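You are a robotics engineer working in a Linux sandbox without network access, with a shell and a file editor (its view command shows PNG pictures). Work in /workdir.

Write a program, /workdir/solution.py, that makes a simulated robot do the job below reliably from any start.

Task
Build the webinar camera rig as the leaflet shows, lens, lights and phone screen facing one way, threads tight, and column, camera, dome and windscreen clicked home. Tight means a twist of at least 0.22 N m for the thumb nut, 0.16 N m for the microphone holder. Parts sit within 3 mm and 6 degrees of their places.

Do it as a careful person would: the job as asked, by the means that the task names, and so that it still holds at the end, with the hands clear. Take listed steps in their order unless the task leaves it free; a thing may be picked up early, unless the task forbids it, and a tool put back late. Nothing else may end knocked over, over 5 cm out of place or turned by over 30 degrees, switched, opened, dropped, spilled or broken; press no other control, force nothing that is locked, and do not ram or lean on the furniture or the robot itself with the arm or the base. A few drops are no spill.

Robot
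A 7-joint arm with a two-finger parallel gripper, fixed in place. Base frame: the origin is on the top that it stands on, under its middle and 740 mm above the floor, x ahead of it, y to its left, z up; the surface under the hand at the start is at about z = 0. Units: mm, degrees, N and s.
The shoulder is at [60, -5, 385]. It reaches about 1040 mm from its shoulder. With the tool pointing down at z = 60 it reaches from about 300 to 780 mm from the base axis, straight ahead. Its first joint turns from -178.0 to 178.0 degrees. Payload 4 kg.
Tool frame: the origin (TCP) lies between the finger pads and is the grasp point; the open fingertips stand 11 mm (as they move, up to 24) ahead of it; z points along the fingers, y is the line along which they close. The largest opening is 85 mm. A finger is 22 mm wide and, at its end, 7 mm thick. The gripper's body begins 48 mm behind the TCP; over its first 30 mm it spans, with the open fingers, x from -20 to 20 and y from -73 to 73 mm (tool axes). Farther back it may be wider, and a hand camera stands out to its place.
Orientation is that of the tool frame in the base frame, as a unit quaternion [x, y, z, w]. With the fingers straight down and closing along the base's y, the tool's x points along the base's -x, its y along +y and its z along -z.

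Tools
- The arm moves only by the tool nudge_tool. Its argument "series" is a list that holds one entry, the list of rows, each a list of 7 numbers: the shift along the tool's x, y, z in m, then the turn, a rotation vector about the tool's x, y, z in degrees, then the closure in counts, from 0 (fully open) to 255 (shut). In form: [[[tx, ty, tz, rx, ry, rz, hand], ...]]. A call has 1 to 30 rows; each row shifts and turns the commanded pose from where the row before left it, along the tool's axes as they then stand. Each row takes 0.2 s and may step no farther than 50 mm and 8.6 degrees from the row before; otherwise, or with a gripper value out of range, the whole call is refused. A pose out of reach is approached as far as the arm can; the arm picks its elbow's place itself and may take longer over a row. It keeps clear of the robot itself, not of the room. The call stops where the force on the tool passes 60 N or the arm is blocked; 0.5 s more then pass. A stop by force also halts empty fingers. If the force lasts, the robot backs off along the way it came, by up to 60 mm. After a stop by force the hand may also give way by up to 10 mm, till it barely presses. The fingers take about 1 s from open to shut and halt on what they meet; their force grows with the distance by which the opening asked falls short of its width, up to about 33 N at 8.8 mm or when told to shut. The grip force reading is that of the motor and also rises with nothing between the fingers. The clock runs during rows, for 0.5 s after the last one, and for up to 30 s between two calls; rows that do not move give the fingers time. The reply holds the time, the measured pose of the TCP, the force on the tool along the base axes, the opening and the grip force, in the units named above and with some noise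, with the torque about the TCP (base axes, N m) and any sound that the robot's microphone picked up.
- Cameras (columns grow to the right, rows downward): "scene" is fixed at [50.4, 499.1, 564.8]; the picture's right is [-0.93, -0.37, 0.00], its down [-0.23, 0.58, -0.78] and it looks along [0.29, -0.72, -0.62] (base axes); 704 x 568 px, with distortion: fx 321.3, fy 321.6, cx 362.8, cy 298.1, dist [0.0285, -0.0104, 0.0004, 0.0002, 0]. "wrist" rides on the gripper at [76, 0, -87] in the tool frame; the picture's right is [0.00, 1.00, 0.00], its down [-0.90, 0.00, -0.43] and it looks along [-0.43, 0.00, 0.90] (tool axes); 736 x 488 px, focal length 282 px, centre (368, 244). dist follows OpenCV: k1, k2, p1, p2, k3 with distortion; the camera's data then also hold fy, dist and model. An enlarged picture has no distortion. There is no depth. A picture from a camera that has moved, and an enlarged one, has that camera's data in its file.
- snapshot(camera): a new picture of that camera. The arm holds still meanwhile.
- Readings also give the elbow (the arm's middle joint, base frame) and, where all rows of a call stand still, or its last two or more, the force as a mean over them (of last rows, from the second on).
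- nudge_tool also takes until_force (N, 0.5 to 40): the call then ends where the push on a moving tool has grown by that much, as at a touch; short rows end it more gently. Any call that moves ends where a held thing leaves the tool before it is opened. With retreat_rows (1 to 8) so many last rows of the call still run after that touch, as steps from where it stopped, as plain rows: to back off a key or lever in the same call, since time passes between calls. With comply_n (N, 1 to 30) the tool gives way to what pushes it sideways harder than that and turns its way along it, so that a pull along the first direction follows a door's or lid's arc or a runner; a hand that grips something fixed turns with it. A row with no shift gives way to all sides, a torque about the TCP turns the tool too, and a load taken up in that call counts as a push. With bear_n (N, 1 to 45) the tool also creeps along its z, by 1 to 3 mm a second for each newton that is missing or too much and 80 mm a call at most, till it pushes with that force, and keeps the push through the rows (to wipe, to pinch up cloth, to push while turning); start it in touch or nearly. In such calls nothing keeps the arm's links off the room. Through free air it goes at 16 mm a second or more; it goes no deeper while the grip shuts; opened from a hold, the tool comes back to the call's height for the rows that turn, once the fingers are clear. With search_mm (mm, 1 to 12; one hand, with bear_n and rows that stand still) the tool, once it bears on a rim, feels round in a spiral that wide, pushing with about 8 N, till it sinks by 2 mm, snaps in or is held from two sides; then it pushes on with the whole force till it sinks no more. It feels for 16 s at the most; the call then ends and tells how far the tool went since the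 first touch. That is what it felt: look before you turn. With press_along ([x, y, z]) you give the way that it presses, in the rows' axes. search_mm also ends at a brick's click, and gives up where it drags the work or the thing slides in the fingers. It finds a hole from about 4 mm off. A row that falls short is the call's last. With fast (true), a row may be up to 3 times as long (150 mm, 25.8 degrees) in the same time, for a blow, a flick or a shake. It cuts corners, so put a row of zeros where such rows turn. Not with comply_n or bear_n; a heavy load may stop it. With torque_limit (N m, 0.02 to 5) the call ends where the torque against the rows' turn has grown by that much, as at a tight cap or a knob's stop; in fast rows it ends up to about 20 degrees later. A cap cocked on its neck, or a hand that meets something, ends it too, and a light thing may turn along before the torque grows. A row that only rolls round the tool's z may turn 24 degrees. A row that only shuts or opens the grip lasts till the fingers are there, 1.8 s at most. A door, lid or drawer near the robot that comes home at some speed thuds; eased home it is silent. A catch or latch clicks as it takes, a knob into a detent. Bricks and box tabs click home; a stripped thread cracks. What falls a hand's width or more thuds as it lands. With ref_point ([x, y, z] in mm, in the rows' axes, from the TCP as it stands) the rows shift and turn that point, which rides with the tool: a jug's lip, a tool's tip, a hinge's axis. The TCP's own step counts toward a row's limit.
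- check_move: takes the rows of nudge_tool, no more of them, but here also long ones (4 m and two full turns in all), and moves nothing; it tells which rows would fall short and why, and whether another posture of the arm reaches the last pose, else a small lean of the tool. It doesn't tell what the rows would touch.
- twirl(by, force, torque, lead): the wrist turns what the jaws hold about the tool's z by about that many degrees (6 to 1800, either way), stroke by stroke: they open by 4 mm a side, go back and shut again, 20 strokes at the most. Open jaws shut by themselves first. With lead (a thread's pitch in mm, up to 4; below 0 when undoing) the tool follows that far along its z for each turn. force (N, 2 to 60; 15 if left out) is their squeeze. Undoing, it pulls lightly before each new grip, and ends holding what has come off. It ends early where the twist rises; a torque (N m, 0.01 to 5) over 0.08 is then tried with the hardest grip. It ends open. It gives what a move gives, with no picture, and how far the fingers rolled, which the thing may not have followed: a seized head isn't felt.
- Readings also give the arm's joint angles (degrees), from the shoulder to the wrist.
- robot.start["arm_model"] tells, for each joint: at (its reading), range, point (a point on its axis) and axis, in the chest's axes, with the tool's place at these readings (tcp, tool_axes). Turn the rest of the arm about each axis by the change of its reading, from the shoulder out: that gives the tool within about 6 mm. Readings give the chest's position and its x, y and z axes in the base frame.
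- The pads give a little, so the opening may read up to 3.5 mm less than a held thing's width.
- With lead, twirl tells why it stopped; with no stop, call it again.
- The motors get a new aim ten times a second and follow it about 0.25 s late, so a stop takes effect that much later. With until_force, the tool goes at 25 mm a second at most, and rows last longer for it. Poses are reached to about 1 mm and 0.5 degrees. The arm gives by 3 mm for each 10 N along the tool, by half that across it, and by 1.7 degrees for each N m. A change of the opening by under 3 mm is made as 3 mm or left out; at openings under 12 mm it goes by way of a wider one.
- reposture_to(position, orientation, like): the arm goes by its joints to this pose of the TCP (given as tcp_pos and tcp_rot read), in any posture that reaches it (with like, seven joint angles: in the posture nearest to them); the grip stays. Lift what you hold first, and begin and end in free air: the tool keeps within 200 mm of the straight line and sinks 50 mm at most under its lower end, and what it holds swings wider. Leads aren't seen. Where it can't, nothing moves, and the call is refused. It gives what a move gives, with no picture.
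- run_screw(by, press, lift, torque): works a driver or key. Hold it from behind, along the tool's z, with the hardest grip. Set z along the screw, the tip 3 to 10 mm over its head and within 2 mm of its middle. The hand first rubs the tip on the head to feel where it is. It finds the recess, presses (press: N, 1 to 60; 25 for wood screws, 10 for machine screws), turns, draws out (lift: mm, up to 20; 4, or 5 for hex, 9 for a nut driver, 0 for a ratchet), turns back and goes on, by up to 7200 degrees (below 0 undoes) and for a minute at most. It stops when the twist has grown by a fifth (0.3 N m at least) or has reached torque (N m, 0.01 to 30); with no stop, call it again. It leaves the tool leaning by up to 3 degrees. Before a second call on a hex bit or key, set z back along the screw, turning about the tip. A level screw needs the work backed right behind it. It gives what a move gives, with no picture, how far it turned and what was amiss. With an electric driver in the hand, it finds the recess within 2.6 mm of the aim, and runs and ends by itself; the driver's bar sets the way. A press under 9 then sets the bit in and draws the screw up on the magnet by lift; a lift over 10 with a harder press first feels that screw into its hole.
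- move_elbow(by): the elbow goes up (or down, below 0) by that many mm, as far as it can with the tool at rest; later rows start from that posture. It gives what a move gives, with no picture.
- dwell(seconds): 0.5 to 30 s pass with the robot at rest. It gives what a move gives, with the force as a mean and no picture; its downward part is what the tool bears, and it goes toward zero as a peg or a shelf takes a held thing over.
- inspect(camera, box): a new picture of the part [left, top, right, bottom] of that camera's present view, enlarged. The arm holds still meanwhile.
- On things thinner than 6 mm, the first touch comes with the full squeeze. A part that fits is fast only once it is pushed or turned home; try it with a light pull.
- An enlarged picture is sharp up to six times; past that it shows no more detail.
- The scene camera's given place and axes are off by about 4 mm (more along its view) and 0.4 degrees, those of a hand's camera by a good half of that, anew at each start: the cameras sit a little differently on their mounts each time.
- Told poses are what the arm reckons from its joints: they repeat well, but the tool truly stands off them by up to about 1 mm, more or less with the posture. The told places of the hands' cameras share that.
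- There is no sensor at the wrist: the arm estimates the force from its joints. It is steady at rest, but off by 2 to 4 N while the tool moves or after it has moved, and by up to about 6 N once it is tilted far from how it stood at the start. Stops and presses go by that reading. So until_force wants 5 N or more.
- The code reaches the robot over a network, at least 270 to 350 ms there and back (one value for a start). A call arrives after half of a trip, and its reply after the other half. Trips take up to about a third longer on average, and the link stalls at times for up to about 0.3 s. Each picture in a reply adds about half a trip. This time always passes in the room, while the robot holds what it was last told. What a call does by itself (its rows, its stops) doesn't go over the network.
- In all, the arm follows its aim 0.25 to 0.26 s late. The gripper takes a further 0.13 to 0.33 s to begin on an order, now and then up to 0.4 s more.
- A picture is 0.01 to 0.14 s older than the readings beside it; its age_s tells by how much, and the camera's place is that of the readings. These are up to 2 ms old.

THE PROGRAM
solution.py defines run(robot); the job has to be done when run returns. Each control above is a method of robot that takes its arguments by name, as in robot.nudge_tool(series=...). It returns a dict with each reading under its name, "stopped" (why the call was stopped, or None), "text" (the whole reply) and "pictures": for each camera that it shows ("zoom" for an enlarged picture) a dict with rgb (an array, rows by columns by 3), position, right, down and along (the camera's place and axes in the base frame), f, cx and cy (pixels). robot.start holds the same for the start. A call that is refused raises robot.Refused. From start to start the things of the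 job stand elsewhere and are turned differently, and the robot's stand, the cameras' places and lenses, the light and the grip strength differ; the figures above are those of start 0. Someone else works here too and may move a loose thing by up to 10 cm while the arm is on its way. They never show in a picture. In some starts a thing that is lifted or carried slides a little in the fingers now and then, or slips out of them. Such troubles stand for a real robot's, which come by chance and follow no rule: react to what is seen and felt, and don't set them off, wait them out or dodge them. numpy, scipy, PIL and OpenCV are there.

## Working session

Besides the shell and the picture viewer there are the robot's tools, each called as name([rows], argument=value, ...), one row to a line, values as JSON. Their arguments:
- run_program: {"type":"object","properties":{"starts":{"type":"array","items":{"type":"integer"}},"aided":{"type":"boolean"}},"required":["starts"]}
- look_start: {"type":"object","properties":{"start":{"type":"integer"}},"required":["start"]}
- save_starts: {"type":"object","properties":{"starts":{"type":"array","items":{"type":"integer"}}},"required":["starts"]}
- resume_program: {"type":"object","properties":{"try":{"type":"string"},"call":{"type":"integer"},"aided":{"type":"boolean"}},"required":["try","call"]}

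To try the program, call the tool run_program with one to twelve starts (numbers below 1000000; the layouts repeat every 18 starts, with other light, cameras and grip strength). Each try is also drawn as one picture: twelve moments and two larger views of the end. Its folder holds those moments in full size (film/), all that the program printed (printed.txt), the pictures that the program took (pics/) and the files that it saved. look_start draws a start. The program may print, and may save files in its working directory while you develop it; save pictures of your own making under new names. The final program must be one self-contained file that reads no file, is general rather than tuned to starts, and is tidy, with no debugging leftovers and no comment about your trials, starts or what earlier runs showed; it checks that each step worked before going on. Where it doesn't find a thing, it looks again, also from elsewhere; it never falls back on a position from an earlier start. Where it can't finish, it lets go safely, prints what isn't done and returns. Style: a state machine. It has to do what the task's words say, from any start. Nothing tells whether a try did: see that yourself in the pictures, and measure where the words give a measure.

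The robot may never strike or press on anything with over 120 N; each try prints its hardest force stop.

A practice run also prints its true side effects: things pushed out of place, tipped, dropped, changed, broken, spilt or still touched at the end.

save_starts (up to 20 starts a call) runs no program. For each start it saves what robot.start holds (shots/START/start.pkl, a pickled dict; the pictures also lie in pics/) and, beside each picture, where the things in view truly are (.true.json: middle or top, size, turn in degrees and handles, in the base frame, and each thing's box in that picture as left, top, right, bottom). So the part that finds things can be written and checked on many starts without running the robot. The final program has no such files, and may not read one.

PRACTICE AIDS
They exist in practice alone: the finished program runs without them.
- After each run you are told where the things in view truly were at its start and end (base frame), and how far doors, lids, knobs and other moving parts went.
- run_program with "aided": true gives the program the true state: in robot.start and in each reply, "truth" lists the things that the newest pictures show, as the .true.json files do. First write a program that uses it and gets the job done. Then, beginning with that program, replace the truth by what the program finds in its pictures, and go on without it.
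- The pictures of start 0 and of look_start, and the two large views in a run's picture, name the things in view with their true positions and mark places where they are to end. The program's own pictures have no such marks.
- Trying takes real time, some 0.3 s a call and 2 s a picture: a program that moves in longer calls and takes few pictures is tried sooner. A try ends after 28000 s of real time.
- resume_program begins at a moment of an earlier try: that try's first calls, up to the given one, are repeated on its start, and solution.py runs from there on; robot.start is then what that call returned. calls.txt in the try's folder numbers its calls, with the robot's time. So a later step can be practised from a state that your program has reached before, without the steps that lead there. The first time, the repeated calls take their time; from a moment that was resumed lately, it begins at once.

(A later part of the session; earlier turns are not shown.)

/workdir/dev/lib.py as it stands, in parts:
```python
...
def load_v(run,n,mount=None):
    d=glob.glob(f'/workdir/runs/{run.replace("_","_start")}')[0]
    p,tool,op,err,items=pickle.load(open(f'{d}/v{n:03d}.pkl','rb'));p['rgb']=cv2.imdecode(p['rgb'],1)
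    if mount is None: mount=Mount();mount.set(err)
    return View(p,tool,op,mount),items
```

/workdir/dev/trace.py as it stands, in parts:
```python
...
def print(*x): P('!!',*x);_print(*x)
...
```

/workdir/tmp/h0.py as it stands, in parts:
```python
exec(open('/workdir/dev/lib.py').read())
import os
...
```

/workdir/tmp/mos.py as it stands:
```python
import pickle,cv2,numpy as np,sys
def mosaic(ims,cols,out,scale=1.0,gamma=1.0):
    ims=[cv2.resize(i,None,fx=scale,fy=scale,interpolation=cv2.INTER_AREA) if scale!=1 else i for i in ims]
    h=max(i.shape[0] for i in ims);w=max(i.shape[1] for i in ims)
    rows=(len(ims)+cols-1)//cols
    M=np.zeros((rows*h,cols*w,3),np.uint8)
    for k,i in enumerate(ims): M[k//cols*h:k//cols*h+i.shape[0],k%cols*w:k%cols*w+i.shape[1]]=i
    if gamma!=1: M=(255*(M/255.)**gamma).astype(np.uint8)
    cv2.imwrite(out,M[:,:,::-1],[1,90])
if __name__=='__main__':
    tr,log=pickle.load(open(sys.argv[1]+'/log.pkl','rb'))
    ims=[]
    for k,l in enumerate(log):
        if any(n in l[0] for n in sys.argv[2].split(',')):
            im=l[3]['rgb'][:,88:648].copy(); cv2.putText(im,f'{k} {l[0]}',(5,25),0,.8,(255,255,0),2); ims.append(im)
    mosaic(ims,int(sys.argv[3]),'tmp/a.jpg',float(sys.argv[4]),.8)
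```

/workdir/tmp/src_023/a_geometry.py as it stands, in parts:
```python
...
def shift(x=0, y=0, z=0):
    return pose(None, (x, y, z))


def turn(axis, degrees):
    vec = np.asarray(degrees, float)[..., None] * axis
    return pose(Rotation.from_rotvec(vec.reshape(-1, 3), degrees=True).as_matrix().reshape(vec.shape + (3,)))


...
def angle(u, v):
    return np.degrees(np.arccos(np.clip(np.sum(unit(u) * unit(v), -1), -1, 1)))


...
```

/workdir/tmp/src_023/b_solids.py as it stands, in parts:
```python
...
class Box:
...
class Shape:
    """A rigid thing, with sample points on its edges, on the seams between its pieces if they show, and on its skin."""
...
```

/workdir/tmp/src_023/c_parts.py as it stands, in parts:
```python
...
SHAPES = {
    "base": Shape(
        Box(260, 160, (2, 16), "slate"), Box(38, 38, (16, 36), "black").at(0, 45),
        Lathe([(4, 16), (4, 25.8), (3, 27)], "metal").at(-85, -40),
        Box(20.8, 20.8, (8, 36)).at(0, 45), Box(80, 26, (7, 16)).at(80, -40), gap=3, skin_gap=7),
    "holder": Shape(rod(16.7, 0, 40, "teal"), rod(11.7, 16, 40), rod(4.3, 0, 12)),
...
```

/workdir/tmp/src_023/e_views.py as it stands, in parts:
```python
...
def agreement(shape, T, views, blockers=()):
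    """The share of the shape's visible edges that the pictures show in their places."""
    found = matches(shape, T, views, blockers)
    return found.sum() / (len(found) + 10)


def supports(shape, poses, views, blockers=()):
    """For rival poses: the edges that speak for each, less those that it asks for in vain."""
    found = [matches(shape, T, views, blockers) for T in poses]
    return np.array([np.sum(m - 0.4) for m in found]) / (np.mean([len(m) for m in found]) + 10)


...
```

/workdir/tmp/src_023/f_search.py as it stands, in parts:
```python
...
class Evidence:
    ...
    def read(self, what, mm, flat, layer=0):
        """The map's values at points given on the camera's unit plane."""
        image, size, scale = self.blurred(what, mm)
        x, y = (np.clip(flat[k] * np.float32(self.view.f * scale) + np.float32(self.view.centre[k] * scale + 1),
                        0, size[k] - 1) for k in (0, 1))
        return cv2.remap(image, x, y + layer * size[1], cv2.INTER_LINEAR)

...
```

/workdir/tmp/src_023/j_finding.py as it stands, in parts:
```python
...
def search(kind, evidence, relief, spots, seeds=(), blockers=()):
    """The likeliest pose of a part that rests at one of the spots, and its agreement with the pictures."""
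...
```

```bash
cd /workdir; cat src/e_views.py; sed -n 150,266p src/b_solids.py
```

```text
# ------------------------------------------------------------------- views

class Mount:
    """What the hand camera's told place is off by, in its own axes."""

    def __init__(self):
        self.error = np.zeros(6)
        self.fix = np.eye(4)

    def set(self, error):
        self.error = error
        self.fix = pose(Rotation.from_rotvec(error[3:]).as_matrix(), error[:3])


class View:
    def __init__(self, picture, tool, opening, mount):
        axes = np.column_stack([picture["right"], picture["down"], picture["along"]])
        self.told = pose(Rotation.from_matrix(axes).as_matrix(), picture["position"])
        self.tool, self.opening, self.mount = tool, opening, mount
        if tool is not None:
            self.tool = pose(self.told[:3, :3] @ EYE[:3, :3].T, tool[:3, 3])
            self.told = self.tool @ EYE
        self.f, self.centre = picture["f"], np.array([picture["cx"], picture["cy"]]) - 0.5
        self.rgb = np.ascontiguousarray(picture["rgb"], np.uint8)
        self.size = np.array(self.rgb.shape[1::-1])
        self.cache, self.known_crests = {}, {}

    @property
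    def camera(self):
        return self.told @ self.mount.fix

    @property
    def eye(self):
        return self.camera[:3, 3]

    def project(self, points):
        camera = self.camera
        local = (points - camera[:3, 3]) @ camera[:3, :3]
        depth = np.maximum(local[..., 2], 1e-3)
        return local[..., :2] * (self.f / depth)[..., None] + self.centre, depth

    def rays(self, pixels):
        flat = (pixels - self.centre) / self.f
        return np.concatenate([flat, np.ones_like(flat[..., :1])], -1) @ self.camera[:3, :3].T

    def on_plane(self, pixels, height):
        rays = self.rays(pixels)
        return self.eye + rays * ((height - self.eye[2]) / np.minimum(rays[..., 2:], -1e-3))

    def in_frame(self, pixels, border=3):
        return np.all((pixels > border) & (pixels < self.size - 1 - border), -1)

    def shows(self, points, blockers=(), finger_margin=1.5):
        """Which points lie in the picture, with neither the fingers nor a blocker in front."""
        seen = self.in_frame(self.project(points)[0])
        hand = [] if self.tool is None or self.opening is None else [(fingers(round(self.opening)), self.tool, finger_margin)]
        eye = self.eye
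        for shape, T, grow in hand + [(*b, -0.3) for b in blockers]:
            middle = apply(T, shape.middle)
            share = np.clip((middle - eye) @ (points - eye).T / np.sum(np.square(points - eye), 1), 0, 1)
            index = np.flatnonzero(seen & (np.linalg.norm(eye + share[:, None] * (points - eye) - middle, axis=1) < shape.radius + 2))
            if len(index):
                back = inverse(T)
                seen[index] = ~shape.hides(apply(back, points[index]), apply(back, eye), grow)
        return seen

    def free(self):
        """A mask of the pixels that the hand doesn't cover."""
        mask = np.ones(self.rgb.shape[:2], np.float32)
        for box in screening_boxes(self.opening) if self.tool is not None else ():
            corners = apply(self.tool, box.corners(1.5))
            cv2.fillConvexPoly(mask, cv2.convexHull(np.clip(self.project(corners)[0], -3e4, 3e4).astype(np.int32)), 0)
        return mask

    def tones(self, level):
        """The picture on a scale that evens out bright and dark edges, halved `level` times."""
        if level not in self.cache:
            if level == 0:
                self.cache[0] = cv2.GaussianBlur(np.log(self.rgb.astype(np.float32) + 30), (0, 0), 0.7)
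            else:
                self.cache[level] = cv2.pyrDown(self.tones(level - 1))
        return self.cache[level]

    def level_for(self, distance):
        return int(np.clip(np.log2(self.f / distance / 1.4), 0, 2))

    def edges(self, level, over_grain=False):
        """Thin edges as vectors of twice their angle, so that texture cancels out when blurred."""
        tones = self.tones(level)
        self.cache.clear()
        dx, dy = (cv2.Sobel(tones, -1, *order, scale=1 / 8) for order in ((1, 0), (0, 1)))
        dx, dy = (2 * d - d.mean(-1, keepdims=True) for d in (dx, dy))
        field = np.dstack([np.mean(dx * dx - dy * dy, -1), np.mean(2 * dx * dy, -1)])
        power = np.linalg.norm(field, axis=-1) + 1e-9
        half = np.arctan2(field[..., 1], field[..., 0]) / 2
        grid = np.dstack(np.meshgrid(*map(np.arange, power.shape[::-1])))
        step = np.dstack([np.cos(half), np.sin(half)])
        crest = (power >= sample(power, grid + step)) & (power > sample(power, grid - step))
        if over_grain:
            slope = 2000 * np.sqrt(power)
            crest = crest * ramp(slope / np.maximum(cv2.medianBlur(np.uint8(np.minimum(slope, 255)), 21), 1), 2.2, 3.5)
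        return -field * (crest / (power + 0.028 ** 2))[..., None]

    def crests(self, level):
        """The pixels that lie on edges, and the vectors of these."""
        if level not in self.known_crests:
            field = self.edges(level, over_grain=True)
            rows, columns = np.nonzero(np.linalg.norm(field, axis=-1) > 0.12)
            self.known_crests[level] = np.column_stack([columns, rows]) * 2.0 ** level, field[rows, columns]
        return self.known_crests[level]


def sample(image, pixels):
    flat = np.ascontiguousarray(pixels.reshape(-1, pixels.shape[-2], 2), np.float32)
    values = cv2.remap(image, flat, None, cv2.INTER_LINEAR, borderMode=cv2.BORDER_REPLICATE)
    return values.reshape(pixels.shape[:-1] + image.shape[2:])


def edges_in_view(shape, T, view, blockers=(), most=400):
    index = shape.edges_seen(apply(inverse(T), view.eye))
    index = index[view.shows(apply(T, shape.edge[index]), blockers)]
    if len(index) > most:
        index = index[np.linspace(0, len(index) - 1, most).astype(int)]
    return index


def measure_edges(shape, T, view, index, reach):
    """Looks across each model edge, up to `reach` mm, for the picture's edge.

    Gives the points, the directions in which they were measured, the gaps in mm and the edges' strength.
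    """
    points = apply(T, shape.edge[index])
    pixels, depth = view.project(points)
    along = view.project(points + 0.5 * shape.tangent[index] @ T[:3, :3].T)[0] - pixels
    per_mm = view.f / depth
    upright = np.linalg.norm(along, axis=1) > 0.08 * per_mm
    along = unit(along)
    across = along[:, ::-1] * (1, -1)
    span = max(reach * np.median(per_mm), 2.0)
    level = int(np.clip(np.log2(span / 5), 0, 3))
    steps = np.arange(-9, 10)
    step = span / 7
    grid = (pixels[:, None, None] + steps[:, None, None] * step * across[:, None, None]
            + np.array([-1.3, 0, 1.3])[:, None] * 2 ** level * along[:, None, None])
    profile = sample(view.tones(level), grid.reshape(len(index), -1, 2) / 2 ** level)
    profile = profile.reshape(len(index), len(steps), 3, 3).mean(2)
    slope = (profile[:, 2:] - profile[:, :-2]) * (2 ** level / (2 * step))
    grey = slope.mean(-1)
    strength = np.sqrt(grey ** 2 + 3 * np.mean((slope - grey[..., None]) ** 2, -1))
    middle = strength[:, 1:-1]
    peak = (middle >= strength[:, :-2]) & (middle > strength[:, 2:])
    merit = peak * middle ** 2 / (middle ** 2 + 0.03 ** 2) * middle ** 0.3 * np.exp(-0.5 * (steps[2:-2] / 4.5) ** 2)
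    best, rows = merit.argmax(1), np.arange(len(index))
    before, top, after = (strength[rows, best + k] for k in range(3))
    offset = steps[2:-2][best] + 0.5 * (before - after) / np.minimum(before - 2 * top + after, -1e-9)
    found = upright & (merit[rows, best] > 0)
    flat = (pixels - view.centre) / view.f
    direction = np.column_stack([across, -np.sum(across * flat, 1)]) @ view.camera[:3, :3].T
    trust = found * top ** 2 / (top ** 2 + 0.015 ** 2)
    return points, direction, np.where(found, offset, 0) * step / per_mm, trust, span / np.median(per_mm)


def edge_equations(shape, T, view, index, reach, pivot):
    """Weighted equations for a small shift and turn (about the pivot) of the shape."""
    points, direction, gap, trust, reach = measure_edges(shape, T, view, index, reach)
    noise = np.hypot(0.12, 0.3 * np.linalg.norm(points - view.eye, axis=1) / view.f)
    weight = trust / (1 + (gap / (0.35 * reach)) ** 2) ** 2 / noise ** 2 * min(1, 40 / len(index))
    return np.hstack([direction, np.cross(points - pivot, direction)]), gap, weight


def nudged(T, pivot, step):
    return moved(turned_about(T, pivot, step[3:]), step[:3])


def leeway(mm, degrees, axes=np.eye(3)):
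    """The weights of a guess that is good to so many mm and degrees along and about the axes."""
    weights = np.zeros((6, 6))
    weights[:3, :3] = axes / np.square(mm) @ axes.T
    weights[3:, 3:] = axes / np.square(np.radians(degrees)) @ axes.T
    return weights


def refine(shape, T, views, reaches=(4, 2.5, 1.5, 1, 0.7), prior=None, guess=None, blockers=(), pivot=None, most=400):
    """Fits the shape's edges to the pictures, held to the guess by the prior's weights.

    The shape's size is a seventh unknown, so that an outline that is a little off isn't taken for a change in depth.
    """
    prior = np.pad(leeway(15, 25) if prior is None else prior, (0, 1))
    prior[6, 6] = (shape.radius / 0.4) ** 2
    guess = T if guess is None else guess
    pivot = shape.middle if pivot is None else pivot
    for reach in reaches:
        seen = [(view, edges_in_view(shape, T, view, blockers, most)) for view in views]
        for _ in range(2):
            centre = apply(T, pivot)
            drift = np.r_[centre - apply(guess, pivot), Rotation.from_matrix(T[:3, :3] @ guess[:3, :3].T).as_rotvec(), 0]
            A, b = prior.copy(), -prior @ drift
            for view, index in seen:
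                if len(index) > 5:
                    J, gap, weight = edge_equations(shape, T, view, index, reach, centre)
                    J = np.column_stack([J, np.sum(J[:, :3] @ T[:3, :3] * (shape.edge[index] - shape.middle), 1)])
                    A += J.T * weight @ J
                    b += J.T @ (weight * gap)
            T = nudged(T, centre, np.linalg.solve(A, b)[:6])
    return T


def matches(shape, T, views, blockers=()):
    """From 0 to 1, how well the pictures show each visible edge point of the shape in its place."""
    found = [[]]
    for view in views:
        index = edges_in_view(shape, T, view, blockers, 1000)
        if len(index) > 5:
            gap, trust = measure_edges(shape, T, view, index, 1.5)[2:4]
            found.append(trust * np.exp(-2 * gap ** 2))
    return np.concatenate(found)


def agreement(shape, T, views, blockers=()):
    """The share of the shape's visible edges that the pictures show in their places."""
    found = matches(shape, T, views, blockers)
    return found.sum() / (len(found) + 10)


def supports(shape, poses, views, blockers=()):
    """For rival poses: the edges that speak for each, less those that it asks for in vain."""
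    found = [matches(shape, T, views, blockers) for T in poses]
    return np.array([np.sum(m - 0.4) for m in found]) / (np.mean([len(m) for m in found]) + 10)


def account(shape, T, view, level, blockers=()):
    """In mm: the picture's edges that a pose explains less those that would cross its faces, and its own edges."""
    index = edges_in_view(shape, T, view, blockers, 2000)
    if len(index) < 6:
        return 0.0, 0.0
    runs = shape.edge[index, None] + shape.tangent[index, None] * spread(-0.5, 0.5, 1 / 7)[:, None] * shape.gap
    runs, depth = view.project(apply(T, runs))
    (pixels, field), per_mm = view.crests(level), view.f / np.median(depth)
    near = np.all((pixels > runs.min((0, 1)) - per_mm) & (pixels < runs.max((0, 1)) + per_mm), 1)
    pixels, field, ways = pixels[near], field[near], runs[:, -1] - runs[:, 0]
    gap, nearest = KDTree(runs.reshape(-1, 2)).query(pixels)
    gap, (dx, dy) = gap / per_mm, unit(ways)[nearest // 7].T
    explained = np.maximum(field[:, 0] * (dx * dx - dy * dy) + field[:, 1] * 2 * dx * dy, 0) * ramp(gap, 1.0, 0.4)
    back = inverse(T)
    places, on_face = shape.hits(apply(back, view.eye + 2 * depth.max() * view.rays(pixels)), apply(back, view.eye))
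    on_face[on_face] = view.shows(apply(T, places[on_face]), blockers)
    crossing = np.sum(field ** 2, 1) * on_face * ramp(gap, 0.7, 1.3)
    return (explained.sum() - crossing.sum()) * 2 ** level / per_mm, np.linalg.norm(ways, axis=1).sum() * 7 / 6 / per_mm


def best_fit(shape, expected, starts, views, prior, lead, blockers=(), pivot=None):
    """The expected pose, unless a fit from one of the starts explains the pictures better by a lead."""
    reaches = (5, 2.5, 1.5, 1) if shape.radius > 60 else (3.5, 2.5, 1.5, 1)
    fits = [expected] + [refine(shape, T, views, reaches, prior, None, blockers, pivot, 150) for T in starts]
    levels = [view.level_for(np.linalg.norm(view.eye - apply(expected, shape.middle))) for view in views]
    merits, lengths = np.sum([[account(shape, T, *seen, blockers) for T in fits] for seen in zip(views, levels)], 0).T
    best = merits.argmax()
    rival = refine(shape, fits[best], views, (1, 0.7), prior, None, blockers, pivot)
    before, after = (agreement(shape, T, views, blockers) for T in (expected, rival))
    gain = (merits[best] - merits[0]) / (lengths[0] + 10)
    return (rival, after) if best and gain + min(after - before, 0) * 4 > lead else (expected, before)


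class Group:
    """The edges that several things have near a point, to be fitted as one shape in the base frame."""

    def __init__(self, things, middle, radius):
        self.things, self.middle, self.radius = things, middle, radius
        self.edge = np.vstack([apply(T, shape.edge) for shape, T in things])
        self.tangent = np.vstack([shape.tangent @ T[:3, :3].T for shape, T in things])
        self.starts = np.cumsum([0] + [len(shape.edge) for shape, _ in things])
        self.near = np.linalg.norm(self.edge - middle, axis=1) < radius

    def edges_seen(self, eye):
        eyes = [apply(inverse(T), eye) for _, T in self.things]
        index = np.concatenate([shape.edges_seen(e) + k for (shape, _), e, k in zip(self.things, eyes, self.starts)])
        index = index[self.near[index]]
        for (shape, T), local in zip(self.things, eyes):
            index = index[~shape.hides(apply(inverse(T), self.edge[index]), local, -0.4)]
        return index


def calibrate(views, board, fixed, reaches=(5, 4, 3, 2, 1.5, 1, 1, 0.7)):
    """Fits the camera's mount and the board's pose to the fingers and to the things that are fixed to the board."""
    mount, pads, priors = views[0].mount, PadLines(), (leeway([1.5, 1.5, 3], 0.25), leeway([50, 50, 0.7], [0.08, 0.08, 9]))
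    for reach in np.repeat(reaches, 2):
        centre = board[:3, 3]
        A = np.block([[priors[0], np.zeros((6, 6))], [np.zeros((6, 6)), priors[1]]])
        lean = Rotation.from_matrix(board[:3, :3]).apply(Z)
        b = -A @ np.r_[mount.error, 0, 0, centre[2], -lean[1], lean[0], 0]
        for view in views:
            shown = np.flatnonzero(view.in_frame(view.project(apply(view.tool, pads.edge))[0]))
            seen = [(shape, board @ T, edges_in_view(shape, board @ T, view), 1) for shape, T in fixed]
            for shape, T, index, on_board in [*seen, (pads, view.tool, shown, 0)]:
                if len(index) > 20:
                    J, gap, weight = edge_equations(shape, T, view, index, reach if on_board else 0.7, centre)
                    turning = J[:, 3:] + np.cross(centre - view.eye, J[:, :3])
                    J = np.hstack([-J[:, :3] @ view.camera[:3, :3], -turning @ view.camera[:3, :3], on_board * J])
                    A += J.T * weight @ J
                    b += J.T @ (weight * gap)
        step = np.linalg.solve(A, b)
        mount.set(mount.error + step[:6])
        board = nudged(board, centre, step[6:])
    return board



    def crossings(self, points, eye, grow):
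        """At what share of its way to the eye the line from each point enters and leaves each piece."""
        rate = (eye - points) @ self.normals.T
        rate[np.abs(rate) < 1e-9] = 1e-9
        crossing = (self.offsets + grow - points @ self.normals.T) / rate
        enter = np.maximum.reduceat(np.where(rate < 0, crossing, 0), self.starts, axis=1)
        leave = np.minimum.reduceat(np.where(rate > 0, crossing, 1), self.starts, axis=1)
        return np.maximum(enter, 0), np.minimum(leave, 1)


class Shape:
    """A rigid thing, with sample points on its edges, on the seams between its pieces if they show, and on its skin."""

    def __init__(self, *pieces, gap=2.0, skin_gap=4.0, seams=False):
        self.pieces, self.gap, self.skin_gap, self.seams = pieces, gap, skin_gap, seams
        self.solids = [piece for piece in pieces if piece.paint]
        self.round = all(isinstance(piece, Lathe) for piece in pieces)
        self.paints = list(dict.fromkeys(piece.paint for piece in self.solids))
        holes = [piece for piece in pieces if not piece.paint]
        self.body, self.holes = Hulls(self.solids), Hulls(holes) if holes else None
        self.sample_edges(gap)
        self.sample_skin(skin_gap)
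        self.outlines = [gather(piece.edges(1000))[0] if isinstance(piece, Lathe) else piece.corners() for piece in self.solids]
        self.cloud = np.vstack([self.skin, self.edge[~self.smooth][::2]])
        self.low, self.high = self.edge.min(0), self.edge.max(0)
        self.middle = (self.low + self.high) / 2
        self.radius = np.linalg.norm(self.edge - self.middle, axis=1).max()

    def box(self, margin=0.0):
        """The corners of a box round the shape."""
        return self.middle + (self.high - self.middle + margin) * CORNERS

    def squashed(self, direction, width):
        """A turned body as it looks when it is pressed to some width along a direction."""
        share = width / np.ptp(self.edge @ direction)
        scale = shift(*self.middle) @ pose(np.eye(3) + (share - 1) * np.outer(direction, direction)) @ shift(*-self.middle)
        return Shape(*(piece.mapped(scale) for piece in self.pieces), seams=self.seams)

    def paint_at(self, p, by_piece=False):
        """At each point the number of its paint or piece, from 1 on, or 0 in the air."""
        found = np.zeros(p.shape[:-1], int)
        for k, piece in enumerate(self.pieces):
            found[piece.inside(p)] = (k if by_piece else self.paints.index(piece.paint)) + 1 if piece.paint else 0
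        return found

    def sample_edges(self, gap):
        point, tangent, left, right = gather(run for piece in self.pieces for run in piece.edges(gap))
        across = unit(np.cross(tangent, [0.36, 0.48, 0.8]))
        phi = np.arange(24)[:, None, None] * np.pi / 12 + 0.1
        round_it = self.paint_at(point + 0.2 * (np.cos(phi) * across + np.sin(phi) * np.cross(tangent, across)), self.seams)
        filled = np.sum(round_it > 0, 0)
        mixed = np.any((round_it > 0) & (round_it != round_it.max(0)), 0)
        smooth = np.any(left != 0, 1)
        keep = (filled > 0) & (filled < 24) & (smooth | mixed | (np.abs(filled - 12) > 1))
        if self.seams:
            keep &= np.isin(np.arange(len(point)), np.unique(np.hstack([point, tangent]).round(1), True, axis=0)[1])
        self.edge, self.tangent, self.smooth = point[keep], tangent[keep], smooth[keep]
        self.left, self.right = left[keep], right[keep]

    def sample_skin(self, gap):
        point, normal, paint = gather((p, n, np.full((1, 3), self.paints.index(piece.paint) + 1))
                                      for piece in self.solids for p, n in piece.skin(gap))
        keep = (self.paint_at(point + 0.2 * normal) == 0) & (self.paint_at(point - 0.2 * normal) == paint[:, 0])
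        self.skin, self.skin_normal, self.skin_paint = point[keep], normal[keep], paint[keep, 0] - 1

    def hides(self, points, eye, grow=-0.25):
        """Whether the shape stands between each point and the eye."""
        enter, leave = self.body.crossings(points, eye, grow)
        blocked = enter < leave
        if self.holes:
            first, last = (share[:, None] for share in self.holes.crossings(points, eye, 0.25))
            blocked &= ~np.any((first <= enter[..., None]) & (last >= leave[..., None]), 2)
        return blocked.any(1)

    def hits(self, points, eye):
        """Where the lines from the eye to the points meet the shape, and whether that is well within a plain face."""
        enter, leave = self.body.crossings(points, eye, -0.7)
        share = np.where(enter < leave, leave, -1).max(1)
        places = points + share[:, None] * (eye - points)
        plain = [k + 1 for k, paint in enumerate(self.paints) if paint != "lamp"]
        return places, (share > 0) & np.isin(self.paint_at(places), plain)

    def edges_seen(self, eye):
        ray = eye - self.edge
        outline = np.sum(self.left * ray, 1) * np.sum(self.right * ray, 1) <= 0
        index = np.flatnonzero(outline)
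        return index[~self.hides(self.edge[index], eye)]

    def skin_seen(self, eye):
        index = np.flatnonzero(np.sum(self.skin_normal * unit(eye - self.skin), 1) > 0.2)
        return index[~self.hides(self.skin[index], eye)]

    def looks(self):
        """For each of SIGHTS, equally many seen points on edges and skin, and how much of each is seen."""
        rows = []
        for sight in SIGHTS:
            eye = self.middle + sight * max(350, 5 * self.radius)
            edge, skin = self.edges_seen(eye), self.skin_seen(eye)
            length = np.linalg.norm(np.cross(self.tangent[edge], sight), axis=1)
            area = np.maximum(self.skin_normal[skin] @ sight, 0)
            edge, skin = edge[drawn(length, 120)], skin[drawn(area, 90)]
            rows.append((self.edge[edge], self.tangent[edge], self.skin[skin], self.skin_paint[skin],
                         length.sum(), area.sum()))
        edge, tangent, skin, paint, length, area = (np.array(column, np.float32) for column in zip(*rows))
        return edge, tangent, skin, paint, length / length.mean(), area / area.mean()


SIGHTS = sphere_points(140)


def drawn(weights, count):
    """So many indices, spread evenly by weight."""
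    return np.searchsorted(np.cumsum(weights), spread(0, weights.sum(), weights.sum() / count))
```

```bash
cd /workdir; cat dev/lib.py dev/ed.py; ls runs | tr '\n' ' ' | head -c 2500; cat dev/show.py
```

```text
import glob,sys,pickle,json,time
sys.path.insert(0,'/workdir/tmp')
from mos import mosaic
for _f in sorted(glob.glob('/workdir/src/[a-y]_*.py')): exec(compile(open(_f).read(),_f,'exec'))
np.set_printoptions(precision=2,suppress=True,linewidth=170)
def overlay(view,items,crop=None,gamma=.7,size=None):
    im=(255*(view.rgb/255.)**gamma).astype(np.uint8).copy(); k=1;o=np.zeros(2)
    if crop is not None:
        sh,T=items[0]; uv=view.project(apply(T,sh.edge))[0]; c=(uv.max(0)+uv.min(0))/2; r=max(10,min(400,(uv.max(0)-uv.min(0)).max()/2*crop))
        k=size/(2*r);o=c-r; im=cv2.warpAffine(im,np.array([[k,0,-o[0]*k],[0,k,-o[1]*k]]),(size,size),flags=cv2.INTER_CUBIC)
    for sh,T in items:
        idx=edges_in_view(sh,T,view,most=3000)
        for u in (view.project(apply(T,sh.edge[idx]))[0]-o)*k: cv2.circle(im,(int(u[0]*16),int(u[1]*16)),14,(0,255,0),-1,cv2.LINE_AA,4)
    return im
def dims_fit(items,mount,iters=(3,2,1.5,1.2,1,.8,.7,.6,.6),cal=True,free=True):
    """items: list of [name,T,views,prior]; fits poses, mount and the faces of the shapes"""
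    def params(sh):
        out=[]
        for k,p in enumerate(sh.pieces):
            out+= [(k,a,s) for a in range(3) for s in (0,1)] if isinstance(p,Box) else [(k,a,i) for i in range(len(p.radii)) for a in 'rz']
        return out
    def basis(sh,pts):
        P=params(sh);D=np.zeros((len(pts),len(P),3))
        for j,(k,a,s) in enumerate(P):
            p=sh.pieces[k]
            if isinstance(p,Box):
                on=np.all((pts>p.low-1e-6)&(pts<p.high+1e-6),1)&(((np.abs(pts-p.low)<1e-6)|(np.abs(pts-p.high)<1e-6)).sum(1)>=2)
                D[on&(np.abs(pts[:,a]-(p.low,p.high)[s][a])<1e-6),j,a]=1
            else:
                q=apply(inverse(p.place),pts);r=np.hypot(q[:,0],q[:,1]);on=np.abs(r-np.interp(q[:,2],p.heights,p.radii))<1e-4
                on&=(q[:,2]>p.heights[0]-1e-6)&(q[:,2]<p.heights[-1]+1e-6)
                w=np.interp(q[:,2],p.heights,np.eye(len(p.radii))[s])*on
                d=unit(q*[1,1,0]) if a=='r' else np.tile(Z,(len(q),1))
                D[:,j]=w[:,None]*(d@p.place[:3,:3].T)
        return D
    import copy
    names=sorted({i[0] for i in items});sh={n:copy.copy(SHAPES[n]) for n in names};D={n:basis(SHAPES[n],SHAPES[n].edge) for n in names}
    off={};N=6+6*len(items)
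    for n in names: off[n]=N;N+=D[n].shape[1]
    x=np.zeros(N);T0=[i[1].copy() for i in items]
    for it,reach in enumerate(np.repeat(iters,2)):
        A=np.zeros((N,N));b=np.zeros(N);Pm=leeway(2.5,.3)*(1 if cal else 1e6);A[:6,:6]=Pm;b[:6]=-Pm@mount.error*cal
        for n in names:
            s=slice(off[n],off[n]+D[n].shape[1]);w=(1/1.5**2 if free and it>3 else 1e3);A[s,s]+=np.eye(D[n].shape[1])*w;b[s]-=x[s]*w
            sh[n].edge=SHAPES[n].edge+np.einsum('pjk,j->pk',D[n],x[s])
        for k,(n,T,views,prior) in enumerate(items):
            c=apply(T,sh[n].middle);s=slice(6+6*k,12+6*k)
            drift=np.r_[c-apply(T0[k],sh[n].middle),Rotation.from_matrix(T[:3,:3]@T0[k][:3,:3].T).as_rotvec()];A[s,s]+=prior;b[s]-=prior@drift
            for v in views:
                idx=edges_in_view(SHAPES[n],T,v,most=900)
                if len(idx)<6: continue
                J,g,w=edge_equations(sh[n],T,v,idx,reach,c);F=np.zeros((len(idx),N));F[:,s]=J
                pts=apply(T,sh[n].edge[idx]);R=v.camera[:3,:3];F[:,:3]=-J[:,:3]@R;F[:,3:6]=-np.cross(pts-v.eye,J[:,:3])@R
                F[:,off[n]:off[n]+D[n].shape[1]]=np.einsum('pjk,pk->pj',D[n][idx],J[:,:3]@T[:3,:3])
                A+=F.T*w@F;b+=F.T@(w*g)
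        d=np.linalg.solve(A,b);x+=d;mount.set(mount.error+d[:6])
        for k,i in enumerate(items): i[1]=nudged(i[1],apply(i[1],sh[i[0]].middle),d[6+6*k:12+6*k])
    dg=np.diag(A)
    if free:
      for n in names:
        P=params(SHAPES[n]);line=n+': '
        for k,p in enumerate(SHAPES[n].pieces):
            t=[]
            for j,(kk,a,s) in enumerate(P):
                if kk!=k: continue
                v=(p.low,p.high)[s][a] if isinstance(p,Box) else (p.radii if a=='r' else p.heights)[s]
                t.append(f'{v+x[off[n]+j]:.1f}' if dg[off[n]+j]>8 else f'({v:g})')
            line+=('B[' if isinstance(p,Box) else 'L[')+' '.join(t)+'] '
        print(line)
    print('mount',mount.error[:3],np.degrees(mount.error[3:]))
    return sh
def load_ov(n):
    st,L=pickle.load(open(f'/workdir/data/ov{n}.pkl','rb'));M=Mount();V=[View(p,T,85,M) for p,T in L]
    tr=json.load(open(f'/workdir/shots/{n}/pics/000_scene.true.json'))['things']
    cb=[t for t in tr if t['name']=='crossbar'][0]
    return st,V,M,shift(*cb['centre'][:2])@turn(Z,cb['yaw'])@shift(0,112),tr
def load_v(run,n,mount=None):
    d=glob.glob(f'/workdir/runs/{run.replace("_","_start")}')[0]
    p,tool,op,err,items=pickle.load(open(f'{d}/v{n:03d}.pkl','rb'));p['rgb']=cv2.imdecode(p['rgb'],1)
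    if mount is None: mount=Mount();mount.set(err)
    return View(p,tool,op,mount),items
def sub(p,a,b):
    p=p if p[0]=='/' else __import__('glob').glob(f'/workdir/src/{p}_*.py')[0]
    s=open(p).read(); assert a in s,(p,a); open(p,'w').write(s.replace(a,b))
def between(p,a,b,new):
    p=p if p[0]=='/' else __import__('glob').glob(f'/workdir/src/{p}_*.py')[0]
    s=open(p).read(); i=s.index(a); j=s.index(b,i) if b else len(s); open(p,'w').write(s[:i]+new+s[j:])
002_start13 003_start13 004_start12 004_start6 005_start12 005_start6 006_start13 007_start13 008_start0 008_start1 008_start2 008_start3 008_start4 008_start5 008_start6 008_start7 008_start8 009_start10 009_start11 009_start12 009_start13 009_start14 009_start15 009_start16 009_start17 009_start9 010_start15 011_start14 012_start14 012_start2 014_start0 014_start14 014_start2 014_start7 015_start0 015_start14 015_start3 015_start9 016_start19 016_start20 016_start23 016_start24 016_start25 016_start26 016_start28 016_start30 016_start32 016_start33 016_start34 016_start35 017_start36 017_start37 017_start38 017_start39 017_start40 017_start41 018_start42 018_start43 018_start44 018_start45 018_start46 018_start47 019_start42 019_start44 019_start45 019_start47 020_start42 020_start44 020_start45 020_start47 021_start42 022_start42 022_start43 022_start44 022_start45 022_start46 022_start47 023_start48 023_start49 023_start50 023_start51 023_start52 023_start53 import sys,glob,cv2;sys.path.insert(0,'/workdir/tmp')
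from mos import mosaic
# usage: show.py RUN n n n ... [-wWIDTH] [-cCOLS]
W=480;C=4;ims=[];run=None
for a in sys.argv[1:]:
    if a[:2]=='-w':W=int(a[2:]);continue
    if a[:2]=='-c':C=int(a[2:]);continue
    if '_' in a: run=glob.glob(f'/workdir/runs/{a.replace("_","_start")}')[0];continue
    for f in glob.glob(f'{run}/v{int(a):03d}_*.jpg'):
        im=cv2.imread(f)[:,:,::-1];s=min(W/im.shape[1],W*.75/im.shape[0]);im=cv2.resize(im,None,fx=s,fy=s,interpolation=cv2.INTER_AREA).copy();cv2.putText(im,f.split('/')[-1][1:-4],(3,14),0,.5,(255,255,0));ims.append(im)
mosaic(ims,min(C,len(ims)),'/workdir/tmp/a.jpg')
```

```bash
cd /workdir; cat > tmp/c5.py <<'E'
exec(open('/workdir/dev/lib.py').read())
import re,os
old=SHAPES['cradle']
new=Shape(Box(78,24,(0,9),"green"),Box(78,24,(9,34),"green"),Box(67.8,10.8,(9,34)),seams=True)
for d in sorted(glob.glob('runs/01[6-9]*')+glob.glob('runs/02*')):
    run=d.split('/')[1].replace('start','')
    if not os.path.exists(d+'/o.txt'): continue
    for l in open(d+'/o.txt'):
        m=re.search(r'(examine cradle|seat True).*\[([\d, ]+)\]$',l.strip())
        if not m: continue
        ns=[int(x) for x in m[2].replace(',',' ').split()]
        if not glob.glob(f'{d}/v{ns[0]:03d}_*cradle.jpg'): continue
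        vs=[load_v(run,n) for n in ns];T=vs[0][1][0][1];V=[v for v,_ in vs]
        out=[]
        for sh in (old,new):
            F=T@shift(z=17)@turn(X,180)@shift(z=-17)
            out.append(np.diff(-supports(sh,np.array([T,F]),V)))
            out.append([agreement(sh,T,V),agreement(sh,F,V)])
        print(run,m[1][:4],ns,f'tilt {angle(T[:3,2],Z):.0f}',*[np.array(o) for o in out])
E
OMP_NUM_THREADS=1 timeout 500 python3 tmp/c5.py
```

```text
017_38 exam [1, 2] tilt 0 [0.26] [0.83 0.84] [0.27] [0.82 0.78]
017_38 exam [108, 109] tilt 0 [0.26] [0.86 0.84] [0.26] [0.87 0.8 ]
017_38 exam [114, 115] tilt 0 [0.21] [0.81 0.78] [0.25] [0.81 0.7 ]
017_38 exam [120, 121] tilt 0 [0.23] [0.83 0.79] [0.27] [0.83 0.71]
017_38 exam [126, 127] tilt 0 [0.24] [0.81 0.76] [0.28] [0.81 0.67]
017_38 exam [132, 133] tilt 0 [0.24] [0.81 0.76] [0.27] [0.8  0.68]
017_38 exam [146, 147] tilt 0 [0.28] [0.79 0.74] [0.31] [0.8  0.69]
017_38 exam [154, 155] tilt 0 [0.29] [0.8  0.75] [0.31] [0.81 0.7 ]
017_38 exam [160, 161] tilt 0 [0.26] [0.81 0.77] [0.24] [0.82 0.75]
017_38 exam [163, 164] tilt 3 [0.24] [0.75 0.73] [0.19] [0.73 0.7 ]
017_38 exam [169, 170] tilt 0 [0.24] [0.89 0.87] [0.26] [0.86 0.76]
017_38 exam [176, 177] tilt 0 [0.23] [0.83 0.79] [0.28] [0.83 0.7 ]
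017_38 exam [184, 185] tilt 0 [0.26] [0.83 0.78] [0.28] [0.81 0.68]
017_40 exam [119, 120] tilt 0 [0.23] [0.84 0.84] [0.2] [0.82 0.8 ]
017_40 exam [124, 125] tilt 0 [0.25] [0.85 0.83] [0.23] [0.83 0.77]
017_40 exam [130, 131] tilt 0 [0.23] [0.86 0.85] [0.21] [0.81 0.76]
017_40 exam [136, 137] tilt 0 [0.24] [0.87 0.85] [0.21] [0.82 0.77]
017_40 exam [139, 140, 141] tilt 0 [0.16] [0.88 0.87] [0.17] [0.83 0.76]
017_40 exam [146, 147] tilt 0 [0.24] [0.87 0.84] [0.23] [0.83 0.76]
017_40 exam [152, 153] tilt 0 [0.33] [0.86 0.8 ] [0.28] [0.83 0.77]
017_40 exam [158, 159] tilt 1 [0.3] [0.87 0.85] [0.3] [0.85 0.78]
017_40 exam [164, 165] tilt 0 [0.29] [0.83 0.79] [0.29] [0.81 0.73]
017_40 seat [171, 172] tilt 1 [0.21] [0.76 0.69] [0.27] [0.77 0.6 ]
018_42 exam [94, 95] tilt 9 [0.23] [0.85 0.81] [0.27] [0.83 0.69]
018_42 exam [100, 101] tilt 0 [0.2] [0.75 0.71] [0.22] [0.73 0.62]
018_42 seat [106, 107] tilt 0 [0.21] [0.74 0.66] [0.26] [0.74 0.56]
018_43 exam [97, 98] tilt 0 [0.23] [0.81 0.77] [0.24] [0.79 0.7 ]
018_43 seat [102, 103] tilt 0 [0.17] [0.71 0.66] [0.24] [0.72 0.56]
018_44 exam [90, 91] tilt 12 [0.3] [0.9  0.88] [0.31] [0.89 0.8 ]
018_44 exam [95, 96] tilt 0 [0.22] [0.83 0.82] [0.24] [0.82 0.76]
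018_44 seat [102, 103] tilt 1 [0.22] [0.75 0.66] [0.29] [0.76 0.57]
018_45 exam [101, 102] tilt 0 [0.23] [0.85 0.86] [0.22] [0.85 0.82]
018_45 seat [106, 107] tilt 0 [0.21] [0.77 0.69] [0.26] [0.78 0.62]
018_46 exam [102, 103] tilt 0 [0.25] [0.83 0.78] [0.25] [0.81 0.72]
018_46 seat [108, 109] tilt 0 [0.25] [0.8  0.73] [0.31] [0.81 0.63]
018_47 exam [96, 97] tilt 0 [0.24] [0.85 0.8 ] [0.26] [0.81 0.69]
018_47 seat [101, 102] tilt 0 [0.21] [0.76 0.68] [0.29] [0.77 0.58]
023_48 exam [101, 102] tilt 0 [0.23] [0.82 0.79] [0.24] [0.82 0.72]
023_48 seat [107, 108] tilt 1 [0.18] [0.7  0.64] [0.24] [0.71 0.56]
023_49 exam [95, 96] tilt 0 [0.27] [0.87 0.87] [0.28] [0.87 0.8 ]
023_49 seat [101, 102] tilt 0 [0.24] [0.79 0.71] [0.3] [0.79 0.61]
023_50 exam [108, 109] tilt 0 [0.22] [0.83 0.82] [0.24] [0.84 0.76]
023_50 seat [114, 115] tilt 0 [0.23] [0.79 0.71] [0.3] [0.79 0.6 ]
023_51 exam [88, 89] tilt 90 [-0.04] [0.72 0.9 ] [-0.15] [0.64 0.89]
023_51 exam [94, 95] tilt 90 [-0.01] [0.88 0.89] [-0.11] [0.76 0.86]
023_51 seat [101, 102] tilt 0 [-0.13] [0.49 0.69] [-0.09] [0.54 0.71]
023_52 exam [6, 7] tilt 0 [0.23] [0.85 0.81] [0.24] [0.79 0.68]
023_52 exam [107, 108] tilt 0 [0.25] [0.85 0.83] [0.26] [0.83 0.74]
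023_52 seat [114, 115] tilt 0 [0.3] [0.81 0.76] [0.31] [0.82 0.69]
023_53 exam [98, 99] tilt 0 [0.22] [0.83 0.81] [0.21] [0.83 0.79]
023_53 seat [103, 104] tilt 0 [0.22] [0.79 0.72] [0.27] [0.79 0.64]
```

```bash
cd /workdir; cat dev/log.sh; sed -n '/#604/,$p' runs/023_start51/o.txt | cut -c1-170 | head -120
```

```text
#!/bin/bash
# usage: log.sh RUN_START [from-regex] [to-regex]
sed -n "/${2:-^}/,/${3:-NEVERMATCH}/p" /workdir/runs/${1/_/_start}/o.txt | grep -v -E "held 0.[789][0-9] op [0-9.]*  [0-9]*$|^found" | sed -E 's/\[ +/[/g; s/ +/ /g; s/-0\. /0 /g; s/-0\.\]/0]/g; s/ \]/]/g; s/\. / /g; s/\.\]/]/g; s/ MB [0-9]+//; s/, / /g; s/nudge_//' | sed -E "s#\|? ?stops so far.*##" | grep -v -E "^ #[0-9]+ \[[0-9]*\] t=[0-9]+ [hz]=[-0-9.]+ F=\[[^]]*\] *$" | cut -c1-${W:-170}
   #604 nudge_[7] t=1446 h=22.9 F=[3.0, 0.3, 1.3] row 5: TOUCH 
   #605 nudge_[9] t=1448 h=22.8 F=[2.4, -0.1, 7.2]  
   #606 nudge_[9, 3.5] t=1465 h=22.6 F=[0.6, -1.8, 8.8]  went: [-2.3, 1.1, 0.0]
  held 0.88 op 65.90  132
!! phone: the part doesn't go in
  held 0.88 op 65.90  133
  held 0.88 op 65.90  134
  examine phone 0.76 [ 98. -31.  42.] tilt 66 [14.9 10.1  7.7][ 37.  -80.3 135.1] [135, 136]
  plan rest 3.02 tilt 8>60 w 66.0 slack 7.0 at [ 0.  10.6 70.8] [ 209.9 -120.    30. ] cpu 227
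  confirm True 0.85 [ 0.3 -0.   0.5][ 0.  -0.3  0.2] 137
  held 0.80 op 65.90  138
  held 0.78 op 65.90 [0.2 0.3 0.3][ 0.9 -0.8  0.3] 139
   #636 nudge_[5] t=1517 h=1.2 F=[2.9, -1.1, 0.4] row 8: TOUCH 
  examine phone 0.61 [ 210. -120.   98.] tilt 0 [ 0.2 -0.1 -0.4][ 0.1 -0.   0.5] [140, 141]
  plan final 3.55 tilt 45>45 w 66.0 slack 7.0 at [ 0.  -1.6 55.3]  cpu 229
  confirm True 0.78 [ 0.1 -0.   0.4][-0.  0.  0.] 142
  held SLID 0.90 op 65.90 [-1.2 -0.1  1.9][ 0.3  0.1 -0.3] 143
  held SLID 0.91 op 65.90  144
  aligned: seat moved [-0.6  0.1 -0. ] off [-0.2 -0.5 28.1][-0.1 -0.  -0.1]
   #658 nudge_[7] t=1553 h=23.7 F=[2.8, -0.3, 2.6] row 5: TOUCH 
   #659 nudge_[9] t=1555 h=23.6 F=[2.4, -0.9, 7.1]  
   #660 nudge_[9, 3.5] t=1572 h=23.3 F=[4.4, -1.6, 9.8]  went: [-1.0, -2.0, -0.1]
  held SLID 0.84 op 65.90  145
!! phone: the part doesn't go in
  held 0.79 op 65.90 [ 0.9  0.3 -1.1][ 0.1 -0.1 -0.1] 146
!! phone: no place to put the part down
  held SLID 0.90 op 65.90 [-3.3 -0.1  6.2][-0.3 -1.5  0.1] 147
  held 0.89 op 65.90  148
   #672 nudge_[5] t=1636 h=-1.2 F=[2.1, -1.3, 2.9] row 8: TOUCH 
  examine phone 0.55 [127. -80.  76.] tilt 0 [0.2 0.6 2.6][   0.4   -0.2 -179.9] [149, 150]
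  plan rest 2.08 tilt 30>30 w 66.0 slack 7.0 at [ 0.   6.2 72.8] [ 210. -120.   30.] cpu 285
  confirm True 0.75 [ 0.2 -0.1 -0.1][-0.  -0.1 -0. ] 151
  held 0.78 op 65.90  152
  held 0.73 op 65.90  153
   #693 nudge_[5] t=1671 h=1.2 F=[1.3, -0.3, 2.0] row 8: TOUCH 
  examine phone 0.68 [ 282. -118.   34.] tilt 90 [-139.2   -2.7    2.6][-1.  89.8  0.7] [154, 155, 156]
  plan rest 2.48 tilt 45>45 w 66.0 slack 7.0 at [ 0.   1.6 69.5] [ 120.  -104.     7.9] cpu 290
  confirm True 0.85 [ 0.6 -0.6  1.6][1.2 0.6 0.2] 157
  held 0.81 op 65.90  158
  held 0.85 op 65.90  159
   #716 nudge_[5] t=1712 h=-0.9 F=[0.5, -1.1, 2.2] row 8: TOUCH 
   #717 nudge_[] t=1713 z=76.7 F=[0.4, -1.2, 2.4]  heard: thud
  examine phone 0.46 LOST  []
!! phone: the part isn't to be seen
  look_for phone 0.71 [  42. -109.   25.] tilt 90
  examine phone 0.66 [  41. -109.   23.] tilt 91 [ 0.3  0.4 -0.8][-1.8  0.7 -0.2] [160, 161]
  plan rest 3.79 tilt 31>60 w 66.0 slack 7.0 at [ 0.   9.9 81.9] [ 209.9 -120.    30. ] cpu 304
  confirm True 0.89 [-0.3 -0.3  1.1][ 0.3 -0.6  0.2] 162
  held 0.81 op 65.90  163
  held 0.74 op 65.90  164
   #755 nudge_[5] t=1792 h=-0.1 F=[2.1, -1.1, 1.2] row 8: TOUCH 
  examine phone 0.70 [ 210. -120.   97.] tilt 0 [-0.8 -0.2  0.2][0.4 0.3 0.1] [165, 166]
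  plan final 5.15 tilt 30>30 w 66.0 slack 7.0 at [  0.  -11.7  52.3]  cpu 307
  confirm True 0.63 [ 0.3 -0.4 -0. ][-0.2 -0.1 -0.1] 167
  held 0.56 op 65.90  168
  held 0.44 op 65.90 [ 0.3 -0.   1.3][-0.1  1.2 -0.1] 169
  held SLID 0.75 op 65.90 [1.8 0.1 3. ][ 0.1 -0.9  0. ] 170
  held 0.74 op 65.90  171
  aligned: seat moved [-0.6  0.2 -0.1] off [-0.7 -0.5 27.3][ 0.1  0.3 -0.2]
   #787 nudge_[7] t=1836 h=25.1 F=[2.7, -1.6, 0.7] row 4: TOUCH 
   #788 nudge_[9] t=1839 h=25.0 F=[1.5, -1.5, 7.1]  
   #789 nudge_[9, 3.5] t=1856 h=24.9 F=[5.0, -1.5, 9.1]  went: [-1.6, -1.8, -0.1]
  held 0.71 op 65.90  172
!! phone: the part doesn't go in
  held 0.72 op 65.90  173
  held 0.57 op 65.90  174
   #797 nudge_[5] t=1868 h=0.6 F=[2.2, -0.6, 2.9] row 8: TOUCH 
   #799 nudge_[] t=1871 z=114.9 F=[2.2, -0.6, 0.6]  heard: thud
  examine phone 0.51 [174. -35.  23.] tilt 90 [30.9 28.1 14.3][ 90.5   7.4 -26. ] [175, 176, 177]
  plan haul 6.15 tilt 6>6 w 66.1 slack 7.0 at [ 2.6 -9.6 39. ] [-159.7 -116.9   23.6] cpu 320
  confirm True 0.47 [-0.1  0.   1.1][0.8 0.4 0.1] 178
  held 0.30 op 65.90  179
  held 0.29 op 65.90  180
   #820 nudge_[5] t=1912 h=9.0 F=[2.4, 2.4, 0.8] row 5: TOUCH 
  examine phone 0.72 [-62. -86.  24.] tilt 90 [-33.4 -12.7  -8.6][-21.7  -7.1  -1.6] [181, 182]
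  plan rest 4.63 tilt 1>0 w 66.0 slack 3.0 at [ 0.  -9.6 56.1] [-300.    23.    32.4] cpu 325
  confirm True 0.80 [ 0.4 -0.7 -0. ][1.1 0.9 0. ] 183
  held 0.79 op 65.90  184
  held 0.75 op 65.90  185
   #842 nudge_[5] t=1960 h=0.3 F=[1.8, -1.6, 1.7] row 8: TOUCH 
  examine phone 0.72 [-300.   90.   30.] tilt 90 [  -0.6 -134.    -2.3][  -2.1    0.1 -179.9] [186, 187]
  plan rest 1.48 tilt 2>0 w 66.0 slack 7.0 at [ 0.  -5.3 69. ] [-300.    23.    32.4] cpu 331
  confirm True 0.70 [-0.1  0.1  1.5][-0.7 -0.9 -0. ] 188
  held SLID 0.69 op 65.90 [ 0.1  0.  -2.1][-0.5  0.6 -0.3] 189
  held SLID 0.74 op 65.90  190
   #863 nudge_[5] t=2001 h=0.2 F=[2.0, -1.5, 1.5] row 8: TOUCH 
  examine phone 0.75 [-298.   89.   32.] tilt 91 [-2.1  0.4 -0.2][0.1 1.7 0.3] [191, 192]
  plan final 8.69 tilt 46>45 w 66.0 slack 7.0 at [ 0.  -5.1 58.8]  cpu 333
  confirm True 0.75 [ 1.3  0.1 -1.7][-0.5  0.4 -0.3] 193
  held 0.66 op 65.90  194
  held 0.64 op 65.90  195
  held 0.71 op 65.90  196
  aligned: seat moved [-0.4 -0.7  0.1] off [ 0.   0.7 28.5][ 0.3  0.3 -0.1]
   #890 nudge_[7] t=2049 h=23.3 F=[3.0, -1.4, 3.0] row 5: TOUCH 
   #891 nudge_[9] t=2051 h=23.3 F=[2.4, -2.1, 7.5]  
   #892 nudge_[9, 3.5] t=2068 h=23.1 F=[1.4, -2.6, 7.8]  went: [-2.0, 1.4, 0.0]
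  held SLID 0.74 op 65.90 [-1.5  0.6 -0.3][ 0.6  2.7 -0.1] 197
!! phone: the part doesn't go in
  held 0.74 op 65.90 [ 1.2 -0.6 -0.1][-0.2 -2.3  0. ] 198
  held 0.61 op 65.90 [-0.1 -0.4 -0.2][ 0.4 -0.2  1.2] 199
   #901 nudge_[5] t=2082 h=-0.4 F=[1.8, -2.3, 2.3] row 8: TOUCH 
  examine phone 0.70 [129. -82.  75.] tilt 0 [-1.1  2.1  0.8][  -0.1    0.1 -178.1] [200, 201]
  plan rest 8.69 tilt 45>45 w 66.0 slack 7.0 at [ 0.  -5.1 58.8] [128.  -80.    7.9] cpu 341
!! Not done: phone, windscreen
```

```bash
cd /workdir; python3 dev/show.py 023_51 127 128 129 135 136 140 141 149 150 165 166 200 -c4 -w400
```

```text
(no output)
```

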